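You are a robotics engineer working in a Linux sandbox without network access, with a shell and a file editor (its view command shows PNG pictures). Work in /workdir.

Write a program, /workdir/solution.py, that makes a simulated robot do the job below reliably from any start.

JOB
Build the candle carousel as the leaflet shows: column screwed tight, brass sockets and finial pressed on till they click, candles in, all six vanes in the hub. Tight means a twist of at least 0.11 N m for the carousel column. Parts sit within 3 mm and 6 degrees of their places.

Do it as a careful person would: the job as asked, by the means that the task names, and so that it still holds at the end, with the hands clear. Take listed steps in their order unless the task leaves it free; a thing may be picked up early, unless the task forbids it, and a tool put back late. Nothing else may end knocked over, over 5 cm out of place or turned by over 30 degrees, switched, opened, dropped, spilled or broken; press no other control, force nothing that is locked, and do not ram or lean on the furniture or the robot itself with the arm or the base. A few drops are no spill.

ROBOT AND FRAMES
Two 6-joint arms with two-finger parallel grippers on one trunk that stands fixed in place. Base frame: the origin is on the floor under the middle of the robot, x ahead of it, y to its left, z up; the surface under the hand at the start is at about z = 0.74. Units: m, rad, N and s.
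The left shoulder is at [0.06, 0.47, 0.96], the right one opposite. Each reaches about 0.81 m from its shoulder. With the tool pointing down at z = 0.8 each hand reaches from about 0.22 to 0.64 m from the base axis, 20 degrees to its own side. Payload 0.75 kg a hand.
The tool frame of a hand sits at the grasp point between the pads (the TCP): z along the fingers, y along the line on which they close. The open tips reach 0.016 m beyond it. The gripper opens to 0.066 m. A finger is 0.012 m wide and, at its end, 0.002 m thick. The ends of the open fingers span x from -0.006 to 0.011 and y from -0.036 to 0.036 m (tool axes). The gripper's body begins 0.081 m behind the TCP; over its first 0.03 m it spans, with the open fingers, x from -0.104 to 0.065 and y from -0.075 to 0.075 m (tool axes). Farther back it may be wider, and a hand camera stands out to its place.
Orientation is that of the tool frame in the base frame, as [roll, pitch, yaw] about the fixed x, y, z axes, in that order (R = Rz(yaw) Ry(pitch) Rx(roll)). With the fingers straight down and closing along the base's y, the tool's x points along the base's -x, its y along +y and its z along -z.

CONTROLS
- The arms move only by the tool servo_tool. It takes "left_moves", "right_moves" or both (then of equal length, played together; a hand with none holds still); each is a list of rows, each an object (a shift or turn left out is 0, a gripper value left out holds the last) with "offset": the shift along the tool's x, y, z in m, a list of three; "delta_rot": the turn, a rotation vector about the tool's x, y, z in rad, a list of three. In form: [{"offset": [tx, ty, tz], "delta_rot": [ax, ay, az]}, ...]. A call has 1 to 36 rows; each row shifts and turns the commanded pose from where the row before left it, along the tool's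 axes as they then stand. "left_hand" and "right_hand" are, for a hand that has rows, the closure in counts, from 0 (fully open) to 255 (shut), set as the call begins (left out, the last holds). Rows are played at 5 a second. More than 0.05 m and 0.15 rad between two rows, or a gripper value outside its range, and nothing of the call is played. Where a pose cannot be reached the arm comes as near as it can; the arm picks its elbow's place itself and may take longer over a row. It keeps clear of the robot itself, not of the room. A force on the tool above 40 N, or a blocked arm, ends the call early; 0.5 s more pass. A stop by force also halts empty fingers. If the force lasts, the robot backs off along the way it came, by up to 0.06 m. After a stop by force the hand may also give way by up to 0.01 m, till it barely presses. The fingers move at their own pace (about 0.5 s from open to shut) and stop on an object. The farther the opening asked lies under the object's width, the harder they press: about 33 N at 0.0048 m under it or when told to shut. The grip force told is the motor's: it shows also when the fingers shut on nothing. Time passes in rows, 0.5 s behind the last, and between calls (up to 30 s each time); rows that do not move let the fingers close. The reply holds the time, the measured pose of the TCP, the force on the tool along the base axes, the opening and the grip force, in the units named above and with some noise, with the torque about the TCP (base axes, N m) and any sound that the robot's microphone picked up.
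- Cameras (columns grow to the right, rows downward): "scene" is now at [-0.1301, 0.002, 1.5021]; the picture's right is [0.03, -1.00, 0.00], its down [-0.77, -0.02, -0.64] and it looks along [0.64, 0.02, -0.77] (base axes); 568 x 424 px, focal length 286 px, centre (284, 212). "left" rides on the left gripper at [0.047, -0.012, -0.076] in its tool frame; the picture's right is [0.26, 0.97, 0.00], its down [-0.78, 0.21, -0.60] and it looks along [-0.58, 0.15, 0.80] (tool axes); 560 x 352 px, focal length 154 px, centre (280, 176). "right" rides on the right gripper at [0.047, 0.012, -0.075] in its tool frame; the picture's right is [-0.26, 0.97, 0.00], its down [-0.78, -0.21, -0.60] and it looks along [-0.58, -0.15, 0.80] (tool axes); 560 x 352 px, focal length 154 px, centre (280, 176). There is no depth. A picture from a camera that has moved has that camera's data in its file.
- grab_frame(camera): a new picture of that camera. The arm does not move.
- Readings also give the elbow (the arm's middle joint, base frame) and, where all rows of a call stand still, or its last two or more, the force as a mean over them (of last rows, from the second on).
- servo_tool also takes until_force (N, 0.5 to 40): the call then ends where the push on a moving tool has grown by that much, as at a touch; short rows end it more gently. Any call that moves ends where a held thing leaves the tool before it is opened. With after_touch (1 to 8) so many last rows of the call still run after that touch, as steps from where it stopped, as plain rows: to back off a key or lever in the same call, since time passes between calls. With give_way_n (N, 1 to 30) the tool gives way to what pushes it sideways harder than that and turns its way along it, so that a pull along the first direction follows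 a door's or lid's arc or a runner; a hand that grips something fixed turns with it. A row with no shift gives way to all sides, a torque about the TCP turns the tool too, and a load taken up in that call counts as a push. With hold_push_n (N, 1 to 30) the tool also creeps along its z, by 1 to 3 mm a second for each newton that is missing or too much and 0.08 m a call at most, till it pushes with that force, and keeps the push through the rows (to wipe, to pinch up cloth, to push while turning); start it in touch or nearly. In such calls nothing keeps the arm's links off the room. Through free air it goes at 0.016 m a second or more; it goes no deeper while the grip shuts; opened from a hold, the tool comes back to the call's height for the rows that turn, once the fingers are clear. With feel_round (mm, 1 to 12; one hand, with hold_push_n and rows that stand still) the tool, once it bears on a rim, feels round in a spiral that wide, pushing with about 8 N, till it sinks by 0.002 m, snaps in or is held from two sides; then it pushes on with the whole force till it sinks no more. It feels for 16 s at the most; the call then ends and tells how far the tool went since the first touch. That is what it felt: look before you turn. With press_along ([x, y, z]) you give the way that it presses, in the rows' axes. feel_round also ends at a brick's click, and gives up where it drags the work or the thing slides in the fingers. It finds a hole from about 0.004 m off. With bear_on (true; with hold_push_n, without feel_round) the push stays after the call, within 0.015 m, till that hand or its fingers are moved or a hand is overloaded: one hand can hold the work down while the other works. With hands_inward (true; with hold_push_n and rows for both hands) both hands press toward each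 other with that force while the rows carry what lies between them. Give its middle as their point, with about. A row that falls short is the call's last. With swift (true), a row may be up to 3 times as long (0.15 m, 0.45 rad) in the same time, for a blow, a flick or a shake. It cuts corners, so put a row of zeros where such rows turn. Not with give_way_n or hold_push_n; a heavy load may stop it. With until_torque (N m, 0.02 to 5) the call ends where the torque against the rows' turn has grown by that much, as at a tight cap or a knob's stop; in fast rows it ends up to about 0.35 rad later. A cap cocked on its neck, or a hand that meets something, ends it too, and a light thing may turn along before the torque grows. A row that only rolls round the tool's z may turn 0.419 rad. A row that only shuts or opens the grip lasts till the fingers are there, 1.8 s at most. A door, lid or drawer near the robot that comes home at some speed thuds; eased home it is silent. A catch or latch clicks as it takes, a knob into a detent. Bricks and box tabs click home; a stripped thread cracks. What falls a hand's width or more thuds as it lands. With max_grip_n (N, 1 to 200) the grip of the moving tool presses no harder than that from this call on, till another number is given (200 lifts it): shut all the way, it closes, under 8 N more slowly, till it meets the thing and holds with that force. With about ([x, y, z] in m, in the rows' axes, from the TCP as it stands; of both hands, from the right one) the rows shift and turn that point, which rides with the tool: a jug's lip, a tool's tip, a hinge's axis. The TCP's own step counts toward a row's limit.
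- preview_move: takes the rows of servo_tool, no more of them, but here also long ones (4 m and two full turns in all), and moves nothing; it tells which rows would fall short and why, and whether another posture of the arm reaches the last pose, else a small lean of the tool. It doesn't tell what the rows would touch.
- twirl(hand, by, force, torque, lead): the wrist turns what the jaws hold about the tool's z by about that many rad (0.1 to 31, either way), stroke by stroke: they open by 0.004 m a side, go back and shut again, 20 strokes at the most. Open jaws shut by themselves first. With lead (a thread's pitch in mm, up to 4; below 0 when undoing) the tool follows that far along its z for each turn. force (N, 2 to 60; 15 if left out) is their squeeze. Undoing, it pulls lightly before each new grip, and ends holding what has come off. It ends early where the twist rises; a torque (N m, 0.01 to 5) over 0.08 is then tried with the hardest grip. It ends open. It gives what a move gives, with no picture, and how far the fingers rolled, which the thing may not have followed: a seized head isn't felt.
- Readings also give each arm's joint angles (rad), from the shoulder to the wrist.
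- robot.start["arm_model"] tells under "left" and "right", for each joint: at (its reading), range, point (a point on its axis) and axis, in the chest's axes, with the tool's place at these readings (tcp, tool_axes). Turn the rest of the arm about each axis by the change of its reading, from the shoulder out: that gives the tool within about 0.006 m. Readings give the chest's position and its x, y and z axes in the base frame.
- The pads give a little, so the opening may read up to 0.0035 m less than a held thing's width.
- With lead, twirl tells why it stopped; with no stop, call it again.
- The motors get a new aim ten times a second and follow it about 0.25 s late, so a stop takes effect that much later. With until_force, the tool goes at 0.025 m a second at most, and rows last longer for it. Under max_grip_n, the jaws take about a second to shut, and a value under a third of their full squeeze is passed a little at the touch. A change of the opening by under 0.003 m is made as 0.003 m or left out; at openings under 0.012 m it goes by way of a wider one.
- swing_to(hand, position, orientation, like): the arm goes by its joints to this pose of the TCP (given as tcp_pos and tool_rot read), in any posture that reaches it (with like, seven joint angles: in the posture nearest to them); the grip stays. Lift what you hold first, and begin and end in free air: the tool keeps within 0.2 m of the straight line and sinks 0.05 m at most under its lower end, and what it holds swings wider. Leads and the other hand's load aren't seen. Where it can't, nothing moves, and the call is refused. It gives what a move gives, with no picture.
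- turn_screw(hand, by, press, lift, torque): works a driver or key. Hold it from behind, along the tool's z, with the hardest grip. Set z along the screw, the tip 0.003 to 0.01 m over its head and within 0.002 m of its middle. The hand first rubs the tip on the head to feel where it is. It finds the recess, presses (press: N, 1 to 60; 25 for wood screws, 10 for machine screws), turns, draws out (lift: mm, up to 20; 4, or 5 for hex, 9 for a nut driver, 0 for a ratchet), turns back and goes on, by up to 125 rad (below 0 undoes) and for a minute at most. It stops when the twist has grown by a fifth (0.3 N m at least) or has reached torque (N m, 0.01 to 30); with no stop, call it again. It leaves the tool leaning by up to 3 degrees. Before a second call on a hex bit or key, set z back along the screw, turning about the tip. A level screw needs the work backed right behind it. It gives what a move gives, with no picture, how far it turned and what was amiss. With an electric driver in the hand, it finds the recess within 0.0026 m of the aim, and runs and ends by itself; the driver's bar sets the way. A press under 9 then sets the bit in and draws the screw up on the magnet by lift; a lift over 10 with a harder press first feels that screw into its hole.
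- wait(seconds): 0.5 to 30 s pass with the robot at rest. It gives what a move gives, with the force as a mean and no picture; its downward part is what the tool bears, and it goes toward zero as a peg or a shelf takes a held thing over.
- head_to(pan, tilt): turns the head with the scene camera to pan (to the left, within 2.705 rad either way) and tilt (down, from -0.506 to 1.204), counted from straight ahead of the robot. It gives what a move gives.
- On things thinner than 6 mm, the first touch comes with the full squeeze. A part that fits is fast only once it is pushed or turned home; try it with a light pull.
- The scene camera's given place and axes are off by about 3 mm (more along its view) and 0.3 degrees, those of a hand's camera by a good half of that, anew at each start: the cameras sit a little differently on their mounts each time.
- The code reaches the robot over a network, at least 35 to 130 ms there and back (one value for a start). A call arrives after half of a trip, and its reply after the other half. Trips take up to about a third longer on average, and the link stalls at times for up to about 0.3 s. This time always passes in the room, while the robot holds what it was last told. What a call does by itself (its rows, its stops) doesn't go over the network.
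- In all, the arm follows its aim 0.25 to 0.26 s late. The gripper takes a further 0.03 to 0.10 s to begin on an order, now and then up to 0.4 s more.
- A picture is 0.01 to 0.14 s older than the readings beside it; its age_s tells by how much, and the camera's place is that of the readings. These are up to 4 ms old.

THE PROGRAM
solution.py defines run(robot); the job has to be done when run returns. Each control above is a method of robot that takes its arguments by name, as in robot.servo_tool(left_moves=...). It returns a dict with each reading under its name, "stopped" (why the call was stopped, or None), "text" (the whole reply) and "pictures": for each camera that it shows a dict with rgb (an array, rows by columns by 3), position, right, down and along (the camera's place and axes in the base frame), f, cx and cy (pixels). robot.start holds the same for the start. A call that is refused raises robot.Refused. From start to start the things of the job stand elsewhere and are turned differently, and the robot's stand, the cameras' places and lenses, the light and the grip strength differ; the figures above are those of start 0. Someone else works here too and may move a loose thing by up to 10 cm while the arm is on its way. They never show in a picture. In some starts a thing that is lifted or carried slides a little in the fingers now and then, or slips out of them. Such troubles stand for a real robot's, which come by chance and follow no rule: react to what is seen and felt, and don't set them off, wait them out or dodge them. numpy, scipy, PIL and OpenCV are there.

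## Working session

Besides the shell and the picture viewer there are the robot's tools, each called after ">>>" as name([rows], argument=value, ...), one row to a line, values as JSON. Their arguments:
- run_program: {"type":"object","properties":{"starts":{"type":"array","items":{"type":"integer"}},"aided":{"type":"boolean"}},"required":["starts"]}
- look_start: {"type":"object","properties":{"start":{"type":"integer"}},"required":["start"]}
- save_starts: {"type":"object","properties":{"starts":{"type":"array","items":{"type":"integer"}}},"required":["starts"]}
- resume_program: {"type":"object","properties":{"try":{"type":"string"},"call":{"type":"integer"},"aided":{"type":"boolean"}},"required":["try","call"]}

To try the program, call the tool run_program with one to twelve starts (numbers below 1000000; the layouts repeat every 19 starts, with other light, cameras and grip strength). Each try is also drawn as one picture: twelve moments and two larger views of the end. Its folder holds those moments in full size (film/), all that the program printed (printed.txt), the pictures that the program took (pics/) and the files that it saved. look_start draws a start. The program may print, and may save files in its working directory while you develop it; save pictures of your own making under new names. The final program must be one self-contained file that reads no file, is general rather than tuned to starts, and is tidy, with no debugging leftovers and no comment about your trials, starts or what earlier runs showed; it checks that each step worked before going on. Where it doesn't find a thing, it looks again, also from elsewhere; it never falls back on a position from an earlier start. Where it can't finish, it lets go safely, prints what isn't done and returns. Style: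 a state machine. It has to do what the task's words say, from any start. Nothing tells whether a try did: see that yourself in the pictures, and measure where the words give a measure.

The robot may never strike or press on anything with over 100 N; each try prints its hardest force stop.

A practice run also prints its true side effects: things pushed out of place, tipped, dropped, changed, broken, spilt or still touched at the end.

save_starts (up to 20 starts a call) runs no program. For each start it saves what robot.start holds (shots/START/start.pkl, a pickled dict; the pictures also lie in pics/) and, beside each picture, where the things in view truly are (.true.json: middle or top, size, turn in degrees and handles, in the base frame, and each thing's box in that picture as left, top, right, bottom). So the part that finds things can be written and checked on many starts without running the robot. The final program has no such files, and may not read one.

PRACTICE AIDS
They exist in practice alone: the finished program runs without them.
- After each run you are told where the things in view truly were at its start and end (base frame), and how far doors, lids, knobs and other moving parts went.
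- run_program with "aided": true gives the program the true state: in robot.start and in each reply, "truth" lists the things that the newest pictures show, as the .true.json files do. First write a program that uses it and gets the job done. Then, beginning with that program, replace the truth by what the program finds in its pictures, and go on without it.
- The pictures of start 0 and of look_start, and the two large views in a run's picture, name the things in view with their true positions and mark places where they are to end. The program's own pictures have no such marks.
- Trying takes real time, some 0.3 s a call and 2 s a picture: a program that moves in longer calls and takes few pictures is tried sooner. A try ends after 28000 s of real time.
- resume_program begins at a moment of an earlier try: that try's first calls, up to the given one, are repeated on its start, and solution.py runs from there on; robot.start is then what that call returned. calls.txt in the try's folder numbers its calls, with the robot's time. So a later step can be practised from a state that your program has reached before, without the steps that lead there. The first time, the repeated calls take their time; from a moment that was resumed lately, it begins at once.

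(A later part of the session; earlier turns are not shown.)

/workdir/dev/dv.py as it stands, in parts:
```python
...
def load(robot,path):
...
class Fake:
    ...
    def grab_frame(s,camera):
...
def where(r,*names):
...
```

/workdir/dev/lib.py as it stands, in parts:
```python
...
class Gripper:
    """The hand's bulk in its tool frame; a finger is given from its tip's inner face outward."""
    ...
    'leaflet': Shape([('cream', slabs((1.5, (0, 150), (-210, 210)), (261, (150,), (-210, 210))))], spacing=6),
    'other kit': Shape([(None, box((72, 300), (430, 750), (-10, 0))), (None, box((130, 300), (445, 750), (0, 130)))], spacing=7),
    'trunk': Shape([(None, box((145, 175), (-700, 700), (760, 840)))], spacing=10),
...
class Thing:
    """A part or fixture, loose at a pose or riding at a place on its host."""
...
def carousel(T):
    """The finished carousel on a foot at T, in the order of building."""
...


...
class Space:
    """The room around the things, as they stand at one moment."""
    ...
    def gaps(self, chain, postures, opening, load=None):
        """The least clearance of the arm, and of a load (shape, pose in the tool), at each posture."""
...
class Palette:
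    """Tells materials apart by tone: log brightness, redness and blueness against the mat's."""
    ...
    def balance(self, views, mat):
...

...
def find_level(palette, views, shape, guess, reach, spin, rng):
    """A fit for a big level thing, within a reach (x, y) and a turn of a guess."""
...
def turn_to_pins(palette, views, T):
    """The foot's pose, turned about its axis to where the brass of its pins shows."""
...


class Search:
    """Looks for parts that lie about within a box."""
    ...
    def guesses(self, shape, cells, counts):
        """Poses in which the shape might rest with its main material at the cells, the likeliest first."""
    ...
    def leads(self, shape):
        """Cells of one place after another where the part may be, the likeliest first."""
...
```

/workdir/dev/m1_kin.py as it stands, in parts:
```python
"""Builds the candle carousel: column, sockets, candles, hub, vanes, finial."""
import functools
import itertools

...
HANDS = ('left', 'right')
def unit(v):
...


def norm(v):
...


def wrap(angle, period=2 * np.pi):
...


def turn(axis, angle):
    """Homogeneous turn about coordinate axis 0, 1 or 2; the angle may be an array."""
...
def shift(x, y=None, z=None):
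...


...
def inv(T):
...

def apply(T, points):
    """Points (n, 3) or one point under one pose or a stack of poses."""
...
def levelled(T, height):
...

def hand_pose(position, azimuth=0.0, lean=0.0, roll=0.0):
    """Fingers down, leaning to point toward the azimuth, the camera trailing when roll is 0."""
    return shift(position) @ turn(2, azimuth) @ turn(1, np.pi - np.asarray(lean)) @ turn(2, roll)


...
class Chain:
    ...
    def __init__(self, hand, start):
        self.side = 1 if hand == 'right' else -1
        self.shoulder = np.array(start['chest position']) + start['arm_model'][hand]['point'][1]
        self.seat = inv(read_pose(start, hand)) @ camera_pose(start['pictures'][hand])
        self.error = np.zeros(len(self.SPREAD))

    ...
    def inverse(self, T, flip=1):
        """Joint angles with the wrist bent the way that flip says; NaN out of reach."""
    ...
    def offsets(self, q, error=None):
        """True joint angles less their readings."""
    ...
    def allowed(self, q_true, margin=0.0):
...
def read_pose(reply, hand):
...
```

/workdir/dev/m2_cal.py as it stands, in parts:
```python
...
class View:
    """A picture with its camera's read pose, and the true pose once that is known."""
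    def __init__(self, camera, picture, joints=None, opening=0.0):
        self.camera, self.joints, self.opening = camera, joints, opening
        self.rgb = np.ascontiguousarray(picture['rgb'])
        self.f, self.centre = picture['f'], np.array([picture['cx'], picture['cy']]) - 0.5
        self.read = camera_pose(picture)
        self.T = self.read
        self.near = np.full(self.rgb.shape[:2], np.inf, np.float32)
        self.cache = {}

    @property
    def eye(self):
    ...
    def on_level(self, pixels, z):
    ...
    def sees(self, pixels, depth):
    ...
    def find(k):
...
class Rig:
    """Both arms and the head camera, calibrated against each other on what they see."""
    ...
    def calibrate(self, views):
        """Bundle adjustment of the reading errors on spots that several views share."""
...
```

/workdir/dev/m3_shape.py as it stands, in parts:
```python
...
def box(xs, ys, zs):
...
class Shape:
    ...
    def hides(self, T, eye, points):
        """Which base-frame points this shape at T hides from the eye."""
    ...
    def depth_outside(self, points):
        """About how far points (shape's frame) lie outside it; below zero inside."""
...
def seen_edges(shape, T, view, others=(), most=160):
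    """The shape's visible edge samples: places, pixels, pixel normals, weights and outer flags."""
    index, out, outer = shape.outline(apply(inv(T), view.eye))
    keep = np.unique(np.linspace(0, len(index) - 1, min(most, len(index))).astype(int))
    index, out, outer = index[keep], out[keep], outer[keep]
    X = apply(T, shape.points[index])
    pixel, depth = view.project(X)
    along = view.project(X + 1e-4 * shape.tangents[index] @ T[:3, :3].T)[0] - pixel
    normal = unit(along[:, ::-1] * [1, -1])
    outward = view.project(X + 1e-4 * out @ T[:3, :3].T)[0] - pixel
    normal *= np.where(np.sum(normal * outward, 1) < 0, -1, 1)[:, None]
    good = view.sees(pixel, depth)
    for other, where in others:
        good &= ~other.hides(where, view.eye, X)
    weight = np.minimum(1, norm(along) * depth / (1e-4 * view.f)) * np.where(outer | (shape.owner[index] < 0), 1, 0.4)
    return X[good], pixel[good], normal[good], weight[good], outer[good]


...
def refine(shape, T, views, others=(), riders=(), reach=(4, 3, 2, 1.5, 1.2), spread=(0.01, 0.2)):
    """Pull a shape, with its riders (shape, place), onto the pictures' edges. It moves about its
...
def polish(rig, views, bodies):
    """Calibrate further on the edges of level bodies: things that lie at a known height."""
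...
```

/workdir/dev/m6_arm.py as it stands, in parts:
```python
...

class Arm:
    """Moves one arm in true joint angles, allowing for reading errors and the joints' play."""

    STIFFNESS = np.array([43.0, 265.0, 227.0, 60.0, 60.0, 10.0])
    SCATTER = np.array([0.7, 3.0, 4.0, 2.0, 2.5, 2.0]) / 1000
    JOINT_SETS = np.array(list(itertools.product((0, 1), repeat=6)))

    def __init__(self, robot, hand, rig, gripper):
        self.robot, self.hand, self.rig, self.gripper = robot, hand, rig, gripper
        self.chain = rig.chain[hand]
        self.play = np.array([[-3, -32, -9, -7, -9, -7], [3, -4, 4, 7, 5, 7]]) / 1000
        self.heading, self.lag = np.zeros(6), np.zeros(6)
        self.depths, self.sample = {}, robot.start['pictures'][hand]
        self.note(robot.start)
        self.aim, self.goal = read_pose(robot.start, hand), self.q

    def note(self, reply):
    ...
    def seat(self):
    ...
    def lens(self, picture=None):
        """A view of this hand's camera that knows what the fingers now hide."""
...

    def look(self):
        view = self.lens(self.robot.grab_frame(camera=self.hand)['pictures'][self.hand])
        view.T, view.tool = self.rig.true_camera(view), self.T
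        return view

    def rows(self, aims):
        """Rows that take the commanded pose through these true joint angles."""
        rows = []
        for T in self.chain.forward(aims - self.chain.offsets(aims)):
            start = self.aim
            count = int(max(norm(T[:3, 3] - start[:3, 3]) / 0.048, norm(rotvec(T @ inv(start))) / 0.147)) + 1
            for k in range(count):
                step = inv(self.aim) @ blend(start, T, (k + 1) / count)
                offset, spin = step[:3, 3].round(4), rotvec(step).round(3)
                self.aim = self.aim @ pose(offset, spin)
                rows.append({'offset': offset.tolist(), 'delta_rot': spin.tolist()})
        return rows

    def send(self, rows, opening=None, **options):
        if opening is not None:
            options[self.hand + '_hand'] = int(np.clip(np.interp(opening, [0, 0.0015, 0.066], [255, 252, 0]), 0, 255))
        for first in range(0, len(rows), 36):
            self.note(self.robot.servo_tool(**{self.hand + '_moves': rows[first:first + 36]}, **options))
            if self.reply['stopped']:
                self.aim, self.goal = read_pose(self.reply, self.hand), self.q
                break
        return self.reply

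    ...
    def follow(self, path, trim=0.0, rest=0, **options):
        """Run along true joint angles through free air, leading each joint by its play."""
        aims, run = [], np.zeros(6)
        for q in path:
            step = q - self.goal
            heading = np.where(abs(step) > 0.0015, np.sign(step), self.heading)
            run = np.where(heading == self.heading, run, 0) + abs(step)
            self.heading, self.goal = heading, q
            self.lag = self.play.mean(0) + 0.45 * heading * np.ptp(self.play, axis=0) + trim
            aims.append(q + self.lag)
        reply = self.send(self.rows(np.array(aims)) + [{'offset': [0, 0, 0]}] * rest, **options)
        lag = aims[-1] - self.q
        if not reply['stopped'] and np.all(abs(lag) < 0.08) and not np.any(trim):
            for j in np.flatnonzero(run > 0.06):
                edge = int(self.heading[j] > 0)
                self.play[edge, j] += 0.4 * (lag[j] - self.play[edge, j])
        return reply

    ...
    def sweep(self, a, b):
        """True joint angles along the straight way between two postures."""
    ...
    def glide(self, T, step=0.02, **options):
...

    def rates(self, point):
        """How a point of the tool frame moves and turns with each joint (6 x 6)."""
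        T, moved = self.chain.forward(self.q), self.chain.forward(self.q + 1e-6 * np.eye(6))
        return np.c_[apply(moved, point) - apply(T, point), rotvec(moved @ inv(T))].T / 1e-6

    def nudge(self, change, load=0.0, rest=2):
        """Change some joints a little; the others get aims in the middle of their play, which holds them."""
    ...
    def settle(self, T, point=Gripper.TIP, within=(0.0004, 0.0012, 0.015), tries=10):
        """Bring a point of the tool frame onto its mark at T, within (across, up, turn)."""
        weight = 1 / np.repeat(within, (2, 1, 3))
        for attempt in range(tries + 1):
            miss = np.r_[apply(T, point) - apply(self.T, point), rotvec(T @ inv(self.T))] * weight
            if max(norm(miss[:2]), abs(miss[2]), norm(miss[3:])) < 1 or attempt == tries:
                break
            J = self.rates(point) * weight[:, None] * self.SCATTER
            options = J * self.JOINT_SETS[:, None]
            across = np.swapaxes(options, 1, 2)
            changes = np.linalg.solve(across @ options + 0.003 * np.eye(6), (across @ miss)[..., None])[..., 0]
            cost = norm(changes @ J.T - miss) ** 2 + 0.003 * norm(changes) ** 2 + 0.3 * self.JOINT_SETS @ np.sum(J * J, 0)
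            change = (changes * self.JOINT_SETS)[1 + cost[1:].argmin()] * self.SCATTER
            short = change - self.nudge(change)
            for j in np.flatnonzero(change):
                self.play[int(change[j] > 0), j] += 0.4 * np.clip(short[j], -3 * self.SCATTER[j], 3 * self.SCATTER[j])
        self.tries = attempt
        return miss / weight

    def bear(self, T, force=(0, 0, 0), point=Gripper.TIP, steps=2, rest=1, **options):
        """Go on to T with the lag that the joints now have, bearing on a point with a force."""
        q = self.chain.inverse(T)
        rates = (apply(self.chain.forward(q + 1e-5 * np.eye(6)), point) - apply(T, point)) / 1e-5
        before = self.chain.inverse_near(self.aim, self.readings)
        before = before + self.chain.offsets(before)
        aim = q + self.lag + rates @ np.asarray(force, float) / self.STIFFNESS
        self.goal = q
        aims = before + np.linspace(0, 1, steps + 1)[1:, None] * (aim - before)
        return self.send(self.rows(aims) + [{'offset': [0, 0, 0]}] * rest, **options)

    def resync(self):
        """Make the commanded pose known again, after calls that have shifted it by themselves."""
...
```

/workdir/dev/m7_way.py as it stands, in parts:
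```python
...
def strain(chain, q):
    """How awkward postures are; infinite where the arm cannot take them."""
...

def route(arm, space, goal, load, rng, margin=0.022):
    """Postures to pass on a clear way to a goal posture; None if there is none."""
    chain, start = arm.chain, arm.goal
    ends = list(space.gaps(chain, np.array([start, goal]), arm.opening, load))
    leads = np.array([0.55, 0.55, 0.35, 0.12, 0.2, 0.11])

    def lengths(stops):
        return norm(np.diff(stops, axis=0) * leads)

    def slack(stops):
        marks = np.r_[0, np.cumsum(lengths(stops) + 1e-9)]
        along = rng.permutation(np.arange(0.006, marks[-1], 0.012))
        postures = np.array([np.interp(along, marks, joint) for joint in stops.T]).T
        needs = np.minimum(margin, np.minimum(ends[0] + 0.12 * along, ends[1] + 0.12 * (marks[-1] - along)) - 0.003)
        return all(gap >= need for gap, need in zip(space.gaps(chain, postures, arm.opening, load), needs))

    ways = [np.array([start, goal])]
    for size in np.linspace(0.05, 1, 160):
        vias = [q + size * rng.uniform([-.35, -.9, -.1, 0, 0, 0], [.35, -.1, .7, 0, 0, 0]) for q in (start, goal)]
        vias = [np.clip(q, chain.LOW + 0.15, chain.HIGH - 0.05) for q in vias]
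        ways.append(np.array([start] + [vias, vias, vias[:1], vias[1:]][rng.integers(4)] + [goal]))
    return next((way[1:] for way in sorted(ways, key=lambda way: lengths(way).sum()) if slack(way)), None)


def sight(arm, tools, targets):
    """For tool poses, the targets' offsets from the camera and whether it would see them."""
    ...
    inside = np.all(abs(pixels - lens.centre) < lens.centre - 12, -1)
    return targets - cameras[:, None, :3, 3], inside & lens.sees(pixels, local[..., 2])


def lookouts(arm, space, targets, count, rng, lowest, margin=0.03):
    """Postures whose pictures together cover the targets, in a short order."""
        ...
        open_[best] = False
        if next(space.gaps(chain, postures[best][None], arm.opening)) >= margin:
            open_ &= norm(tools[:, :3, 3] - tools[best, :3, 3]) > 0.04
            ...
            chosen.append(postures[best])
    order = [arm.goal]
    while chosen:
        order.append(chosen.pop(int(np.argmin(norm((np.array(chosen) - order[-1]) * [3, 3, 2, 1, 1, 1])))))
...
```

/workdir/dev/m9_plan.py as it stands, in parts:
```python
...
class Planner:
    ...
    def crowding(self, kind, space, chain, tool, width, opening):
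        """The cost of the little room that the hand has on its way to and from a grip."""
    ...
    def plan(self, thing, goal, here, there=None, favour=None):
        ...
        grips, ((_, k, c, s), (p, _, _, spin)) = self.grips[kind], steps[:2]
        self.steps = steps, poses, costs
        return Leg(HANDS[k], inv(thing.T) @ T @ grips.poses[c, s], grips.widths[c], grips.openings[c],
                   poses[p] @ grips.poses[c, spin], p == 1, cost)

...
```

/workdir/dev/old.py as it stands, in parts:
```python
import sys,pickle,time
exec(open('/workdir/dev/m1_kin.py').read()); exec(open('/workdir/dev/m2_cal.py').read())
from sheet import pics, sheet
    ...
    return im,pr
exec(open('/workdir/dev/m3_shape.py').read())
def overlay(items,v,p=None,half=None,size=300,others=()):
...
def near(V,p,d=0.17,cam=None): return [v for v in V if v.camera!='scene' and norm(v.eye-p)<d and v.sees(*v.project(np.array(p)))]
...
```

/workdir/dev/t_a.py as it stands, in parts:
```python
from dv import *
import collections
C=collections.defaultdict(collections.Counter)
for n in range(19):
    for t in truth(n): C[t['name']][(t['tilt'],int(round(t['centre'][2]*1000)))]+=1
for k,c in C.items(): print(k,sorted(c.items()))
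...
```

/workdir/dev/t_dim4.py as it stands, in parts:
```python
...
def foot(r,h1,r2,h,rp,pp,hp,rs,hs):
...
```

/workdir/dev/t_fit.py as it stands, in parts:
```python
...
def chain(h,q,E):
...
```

```bash
cd /workdir/dev; python3 - <<'EOF'
s=open('m1_kin.py').read()
s=s.replace('''def hand_pose(position''','''def alike(T, reference, order):
    """T spun about its z axis toward a reference pose, by whole parts of a turn, or freely if order is 0."""
    M = inv(T) @ reference
    spin = np.arctan2(M[1, 0] - M[0, 1], M[0, 0] + M[1, 1])
    return T @ turn(2, spin - wrap(spin, 2 * np.pi / order) if order else spin)


def hand_pose(position''')
open('m1_kin.py','w').write(s)

s=open('m6_arm.py').read()
s=s.replace('''class Arm:''','''class Trouble(Exception):
    """A step did not go as it was meant to."""


class Arm:''')
s=s.replace("        self.depths, self.sample = {}, robot.start['pictures'][hand]\n","        self.depths, self.sample, self.load = {}, robot.start['pictures'][hand], None\n")
s=s.replace('''    def look(self):
        view =''','''    def look(self):
        view =''')
s=s.replace('''                self.aim, self.goal = read_pose(self.reply, self.hand), self.q
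                break
''','''                self.aim, self.goal = read_pose(self.reply, self.hand), self.q
                raise Trouble(self.reply['stopped'])
''')
s=s.replace("        if not reply['stopped'] and np.all(abs(lag) < 0.08) and not np.any(trim):","        if np.all(abs(lag) < 0.08) and not np.any(trim) and self.load is None:")
s=s.replace('''        rows = []
        for T in self.chain.forward''','''        if not np.all(self.chain.allowed(aims, -0.05)):
            raise Trouble('a pose is out of reach')
        rows = []
        for T in self.chain.forward''')
s=s.replace('''    def rates(self, point):''','''    def ease(self, *poses):
        """Glide from pose to pose, making up each time for what was missed the time before."""
        trim = 0.0
        for T in poses:
            self.glide(T, 0.012, trim=trim, rest=2)
            trim = trim + 0.8 * np.clip(self.goal - self.q, -0.02, 0.02)

    def rates(self, point):''')
s=s.replace("        self.tries = attempt\n","")
s=s.replace('''    def bear(self, T''','''    def sink(self, point, level):
        """Lower a point of the tool frame by the shoulder alone, to a level or till it is held up. Gives its place."""
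        aim = height = apply(self.T, point)[2]
        while height > level + 0.0005 and height - aim < 0.003:
            aim = max(min(aim, height) - 0.0025, level - 0.0031)
            self.nudge(np.eye(6)[1] * (aim - height) / self.rates(point)[2, 1])
            height = apply(self.T, point)[2]
        return apply(self.T, point)

    def bear(self, T''')
open('m6_arm.py','w').write(s)

s=open('m7_way.py').read()
s=s.replace("def route(arm, space, goal, load, rng, margin=0.022):","def route(arm, space, goal, rng, margin=0.022):").replace("    chain, start = arm.chain, arm.goal\n","    chain, start, load = arm.chain, arm.goal, arm.load\n")
s=s.replace('''    return targets - cameras[:, None, :3, 3], inside & lens.sees(pixels, local[..., 2])
''','''    if arm.load:
        shape, H = arm.load
        inside &= ~shape.hides(H, arm.seat[:3, 3], apply(inv(tools), targets).reshape(-1, 3)).reshape(inside.shape)
    return targets - cameras[:, None, :3, 3], inside & lens.sees(pixels, local[..., 2])


def tour(arm, postures):
    """The postures in a short order, from where the arm is."""
    order = [arm.goal]
    while postures:
        order.append(postures.pop(int(np.argmin(norm((np.array(postures) - order[-1]) * [3, 3, 2, 1, 1, 1])))))
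    return order[1:]


def glances(arm, space, T, targets, count, rng):
    """Postures near a tool pose, with the tool turned the same, whose pictures fix the targets' place best."""
    tools = T @ shift(rng.uniform([-0.06, -0.06, -0.07], [0.05, 0.06, 0.0], (400, 3)))
    postures = arm.chain.inverse(tools)
    keep = strain(arm.chain, postures) < strain(arm.chain, arm.chain.inverse(T)) + 1
    postures, (offsets, seen) = postures[keep], sight(arm, tools[keep], targets)
    way = unit(offsets.mean(1))
    gains = (seen.mean(1) ** 2 / norm(offsets.mean(1)) ** 2)[:, None, None] * (np.eye(3) - way[:, :, None] * way[:, None])
    known, chosen, free = 0.5 * np.eye(3), [], np.ones(len(postures), bool)
    while len(chosen) < count and free.any():
        best = np.where(free, np.trace(np.linalg.inv(known + gains), axis1=1, axis2=2), np.inf).argmin()
        free[best] = False
        if next(space.gaps(arm.chain, postures[best][None], arm.opening, arm.load)) > 0.016:
            free &= norm(way - way[best]) > 0.12
            known = known + gains[best]
            chosen.append(postures[best])
    return tour(arm, chosen)
''')
a=s.index("    order = [arm.goal]\n    while chosen:")
s=s[:a]+"    return tour(arm, chosen)\n"
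s=s.replace("space.gaps(chain, postures[best][None], arm.opening)) >= margin","space.gaps(chain, postures[best][None], arm.opening, arm.load)) >= margin")
s+='''

class Body:
    """Both arms. One works while the other waits out at its side."""

    def __init__(self, robot, rng):
        self.robot, self.rng, self.rig, self.gripper = robot, rng, Rig(robot.start), Gripper()
        self.arms, self.busy = {hand: Arm(robot, hand, self.rig, self.gripper) for hand in HANDS}, None

    @staticmethod
    def waiting_posture(arm):
        return arm.chain.inverse(hand_pose([0.25, -0.66 * arm.chain.side, 1.05], -0.7 * arm.chain.side, 0.1))

    def travel(self, arm, posture, space, **options):
        if self.busy is not arm:
            self.park(space)
            arm.resync()
        self.busy = arm
        stops = route(arm, space, posture, self.rng) if np.isfinite(strain(arm.chain, posture)) else None
        if stops is None:
            raise Trouble('there is no clear way')
        arm.follow(np.vstack([arm.sweep(a, b) for a, b in zip([arm.goal, *stops], stops)]), **options)

    def park(self, space):
        if self.busy:
            self.travel(self.busy, self.waiting_posture(self.busy), space)
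            self.busy = None

    def look_from(self, arm, postures, space):
        views = []
        for posture in postures:
            self.travel(arm, posture, space, rest=2)
            views.append(arm.look())
        return views
'''
open('m7_way.py','w').write(s)

s=open('m9_plan.py').read()
s=s.replace("        self.steps = steps, poses, costs\n","        self.steps = steps, poses, costs  #dev\n")
s+='''
    def target(self, kind, arm, leg, space, targets, costs=0.0):
        """The best of some poses for the part as the hand now holds it, or None."""
        tools = targets @ inv(arm.load[1])
        costs = costs + strain(arm.chain, arm.chain.inverse(self.stops(kind, tools))).mean(0) + 2 * tools[:, 2, 2] + 2
        best, least = None, np.inf
        for k in np.argsort(costs)[:60]:
            if costs[k] < least:
                cost = costs[k] + self.crowding(kind, space, arm.chain, tools[k], leg.width, leg.opening)
                best, least = (targets[k], cost) if cost < least else (best, least)
        return best
'''
open('m9_plan.py','w').write(s)
EOF
cat > ma_bench.py <<'EOF'

# ------------------------------------------------------ the things in view

FAMILIES = (('hub',), ('candle',), ('vane',), ('column',), ('socket', 'finial'))
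UPRIGHT = (0.004, 0.004, 0.001, 0.003, 0.003, 0.1)


class Bench:
    """What is known of the things on the table, and the looking that keeps it so."""

    def __init__(self, body, rng):
        self.body, self.rng, self.palette = body, rng, Palette()
        self.mat, self.fixtures, self.loose = None, [], []
        self.parts = carousel(np.eye(4))
        self.foot, self.built = self.parts[0], self.parts[:1]

    def things(self, without=None):
        return [thing for thing in self.fixtures + self.built + self.loose if thing is not without]

    def space(self, without=None):
        return Space(self.body.gripper, self.mat, self.things(without))

    def around(self, thing):
        """The shapes and poses of the other things near one."""
        return [(other.shape, other.T) for other in self.things(thing)
                if other.shape.depth_outside(apply(inv(other.T), thing.middle)) < thing.shape.radius + 0.1]

    def missing(self):
        """The kinds of the parts whose whereabouts are not known."""
        kinds = collections.Counter(part.kind for part in self.parts)
        kinds.subtract(thing.kind for thing in self.built + self.loose)
        return list(kinds.elements())

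    def look_over(self, space, centre, half, count):
        """Pictures by both hands of a stretch of the table, given in the mat's frame."""
        low, high = np.maximum(centre - half, (-0.21, -0.48)), np.minimum(centre + half, (0.26, 0.58))
        spots = box(*(np.arange(a, b + 0.001, 0.03) for a, b in zip(low, high)), (0,))
        views = []
        for arm in sorted(self.body.arms.values(), key=lambda arm: arm is not self.body.busy):
            own = spots[spots[:, 1] * arm.chain.side < 0.12]
            if len(own) > 0.3 * len(spots):
                postures = lookouts(arm, space, apply(self.mat.T, own), count, self.rng, self.mat.T[2, 3] + 0.12)
                views += self.body.look_from(arm, postures, space)
        return views

    def survey(self):
        """Find the mat, calibrate the arms on pictures of it, and find what stands and lies there."""
        body, level = self.body, TABLE_HEIGHT + MAT_THICKNESS
        scene = View('scene', body.robot.grab_frame(camera='scene')['pictures']['scene'])
        fit = find_level(self.palette, [scene], SHAPES['mat'], shift(0.48, 0, level), (0.2, 0.35), 0.2, self.rng)
        mat = self.mat = Thing('mat', fit.T)
        pixels = np.stack(np.meshgrid(*map(np.arange, scene.near.shape[::-1])), -1)
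        scene.near[apply(inv(mat.T), scene.on_level(pixels, TABLE_HEIGHT))[..., 0] < -0.23] = 0
        racks = Thing('racks', np.eye(4), mat)
        self.fixtures = [racks, Thing('other kit', np.eye(4), mat), Thing('trunk', np.eye(4))]
        likely = [Thing('leaflet', shift(0.16, y, -MAT_THICKNESS), mat) for y in (-0.15, 0.15)] \
            + [Thing('candle', T, mat) for T in RACK_PLACES['candle']]
        views = self.look_over(Space(body.gripper, mat, self.fixtures + likely), np.zeros(2), 1.0, 14)
        body.rig.calibrate([scene] + views)
        mat.place = levelled(refine(mat.shape, mat.T, views, reach=(12, 9, 7, 5, 4, 3, 2), spread=(0.02, 0.05)).T, level)
        self.palette.balance([scene] + views, mat)
        self.find_foot(views)
        polish(body.rig, [scene] + views, [[mat, racks], [self.foot]])
        for arm in body.arms.values():
            arm.goal = arm.q
        guess = mat.T @ shift(0.23, 0, -MAT_THICKNESS)
        fit = find_level(self.palette, [scene] + views, SHAPES['leaflet'], guess, (0.1, 0.35), 0.3, self.rng)
        self.fixtures.append(Thing('leaflet', fit.T))
        self.search(views, np.zeros(2), 1.0)

    def find_foot(self, views):
        fit = find_level(self.palette, views, self.foot.shape, self.mat.T, (0.2, 0.35), 0, self.rng)
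        T = turn_to_pins(self.palette, views, fit.T)
        self.foot.place = levelled(alike(T, self.foot.T, 4), self.mat.T[2, 3])

    def searcher(self, views, centre, half, without=None):
        low, high = np.maximum(centre - half, (-0.24, -0.6)), np.minimum(centre + half, (0.29, 0.58))
        corners = apply(self.mat.T, box(*zip(low, high), (-0.009, 0.045)))
        return Search(self.palette, views, self.mat, self.things(without), corners.min(0), corners.max(0), self.rng)

    def search(self, views, centre, half):
        """Look for the missing parts within a stretch of the table."""
        search = self.searcher(views, centre, half)
        for family in FAMILIES:
            kinds = [kind for kind in self.missing() if kind in family]
            if kinds:
                seeds = [(kinds[0], self.mat.T @ T) for T in RACK_PLACES.get(kinds[0], ())]
                fits = search.find(kinds, seeds)
                self.loose += [Thing(fit.kind, fit.T) for fit in fits]
                log('found', [(fit.kind, round(fit.worth, 2)) for fit in fits], 'of', len(kinds))  #dev

    def seek(self, place, half, count):
        """Take new pictures around a place, and look in them for the missing parts."""
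        centre = apply(inv(self.mat.T), place)[:2]
        self.search(self.look_over(self.space(), centre, half, count), centre, half + 0.05)

    def refit(self, thing, views):
        """Bring a loose part's pose up to date from close pictures; false if they do not show it there."""
        if thing is self.foot:
            return self.refit_built(thing, views)
        search = self.searcher(views, apply(inv(self.mat.T), thing.middle)[:2], thing.shape.radius + 0.035, thing)
        fits = [search.fit(thing.kind, thing.T[None], ())]
        if fits[0].worth < 1.3 or thing.shape.radius < 0.03:
            fits += [search.fit(thing.kind, search.guesses(thing.shape, cells, [1000, 700, 500, 500]))
                     for cells in itertools.islice(search.leads(thing.shape), 1)]
        fit = max(fits, key=lambda fit: fit.worth + 0.02 * (fit is fits[0]))
        log('refit', thing.kind, [round(f.worth, 2) for f in fits], change(thing.T, fit.T, thing.shape))  #dev
        note('refit', views, [(thing.shape, fit.T)])  #dev
        if fit.worth > 0.9:
            thing.place = alike(fit.T, thing.T, thing.shape.order)
        return fit.worth > 0.9

    def fit_built(self, part, views, arm=None, reach=(5, 4, 3, 2, 1.5, 1.2), spread=UPRIGHT):
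        """A fit for a part of the carousel where it should be, in pictures that a held part may partly hide."""
        for view in views:
            view.hiders = [(arm.load[0], view.tool @ arm.load[1])] if arm and arm.load else []
        return refine(part.shape, part.T, views, self.around(part), reach=reach, spread=spread)

    def refit_built(self, part, views, arm=None):
        """Bring the carousel's pose up to date from close pictures of one of its parts."""
        fit = self.fit_built(part, views, arm)
        log('built', part.kind, round(fit.score, 2), round(fit.seen), change(part.T, fit.T, part.shape))  #dev
        note('built', views, [(part.shape, fit.T)])  #dev
        if fit.score < 0.35:
            return False
        if part is self.foot:
            self.foot.place = fit.T
        else:
            self.foot.place = shift(fit.T[:3, 3] - part.T[:3, 3]) @ self.foot.T
        if part.kind == 'hub':
            part.place = alike(part.place, inv(part.host.T) @ fit.T, 0)
        return True

    def refind_carousel(self):
        """Look for the carousel anew, with the turn of its foot and of its hub."""
        views = self.look_over(self.space(), apply(inv(self.mat.T), self.foot.T[:3, 3])[:2], 0.16, 5)
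        self.find_foot(views)
        self.refit_built(self.foot, views)
        for hub in (part for part in self.built if part.kind == 'hub'):
            vanes = [(part.shape, part.place) for part in self.built if part.host is hub]
            fits = [refine(hub.shape, hub.T @ turn(2, a), views, riders=vanes, reach=(4, 3, 2, 1.5), spread=UPRIGHT)
                    for a in np.arange(0, 2 * np.pi if vanes else np.pi / 3, 0.15)]
            hub.place = alike(hub.place, inv(hub.host.T) @ max(fits, key=lambda fit: fit.score).T, 0)
EOF
python3 - <<'EOF'
s=open('/workdir/dev/m1_kin.py').read()
s=s.replace("import functools\n","import collections\nimport copy\nimport functools\n")
open('/workdir/dev/m1_kin.py','w').write(s)
s=open('/workdir/dev/m2_cal.py').read()
s=s.replace("        self.cache = {}\n","        self.hiders, self.cache = [], {}\n")
open('/workdir/dev/m2_cal.py','w').write(s)
s=open('/workdir/dev/m3_shape.py').read()
s=s.replace("    for other, where in others:\n        good &=","    for other, where in [*others, *view.hiders]:\n        good &=")
open('/workdir/dev/m3_shape.py','w').write(s)
EOF
```

```text
(no output)
```

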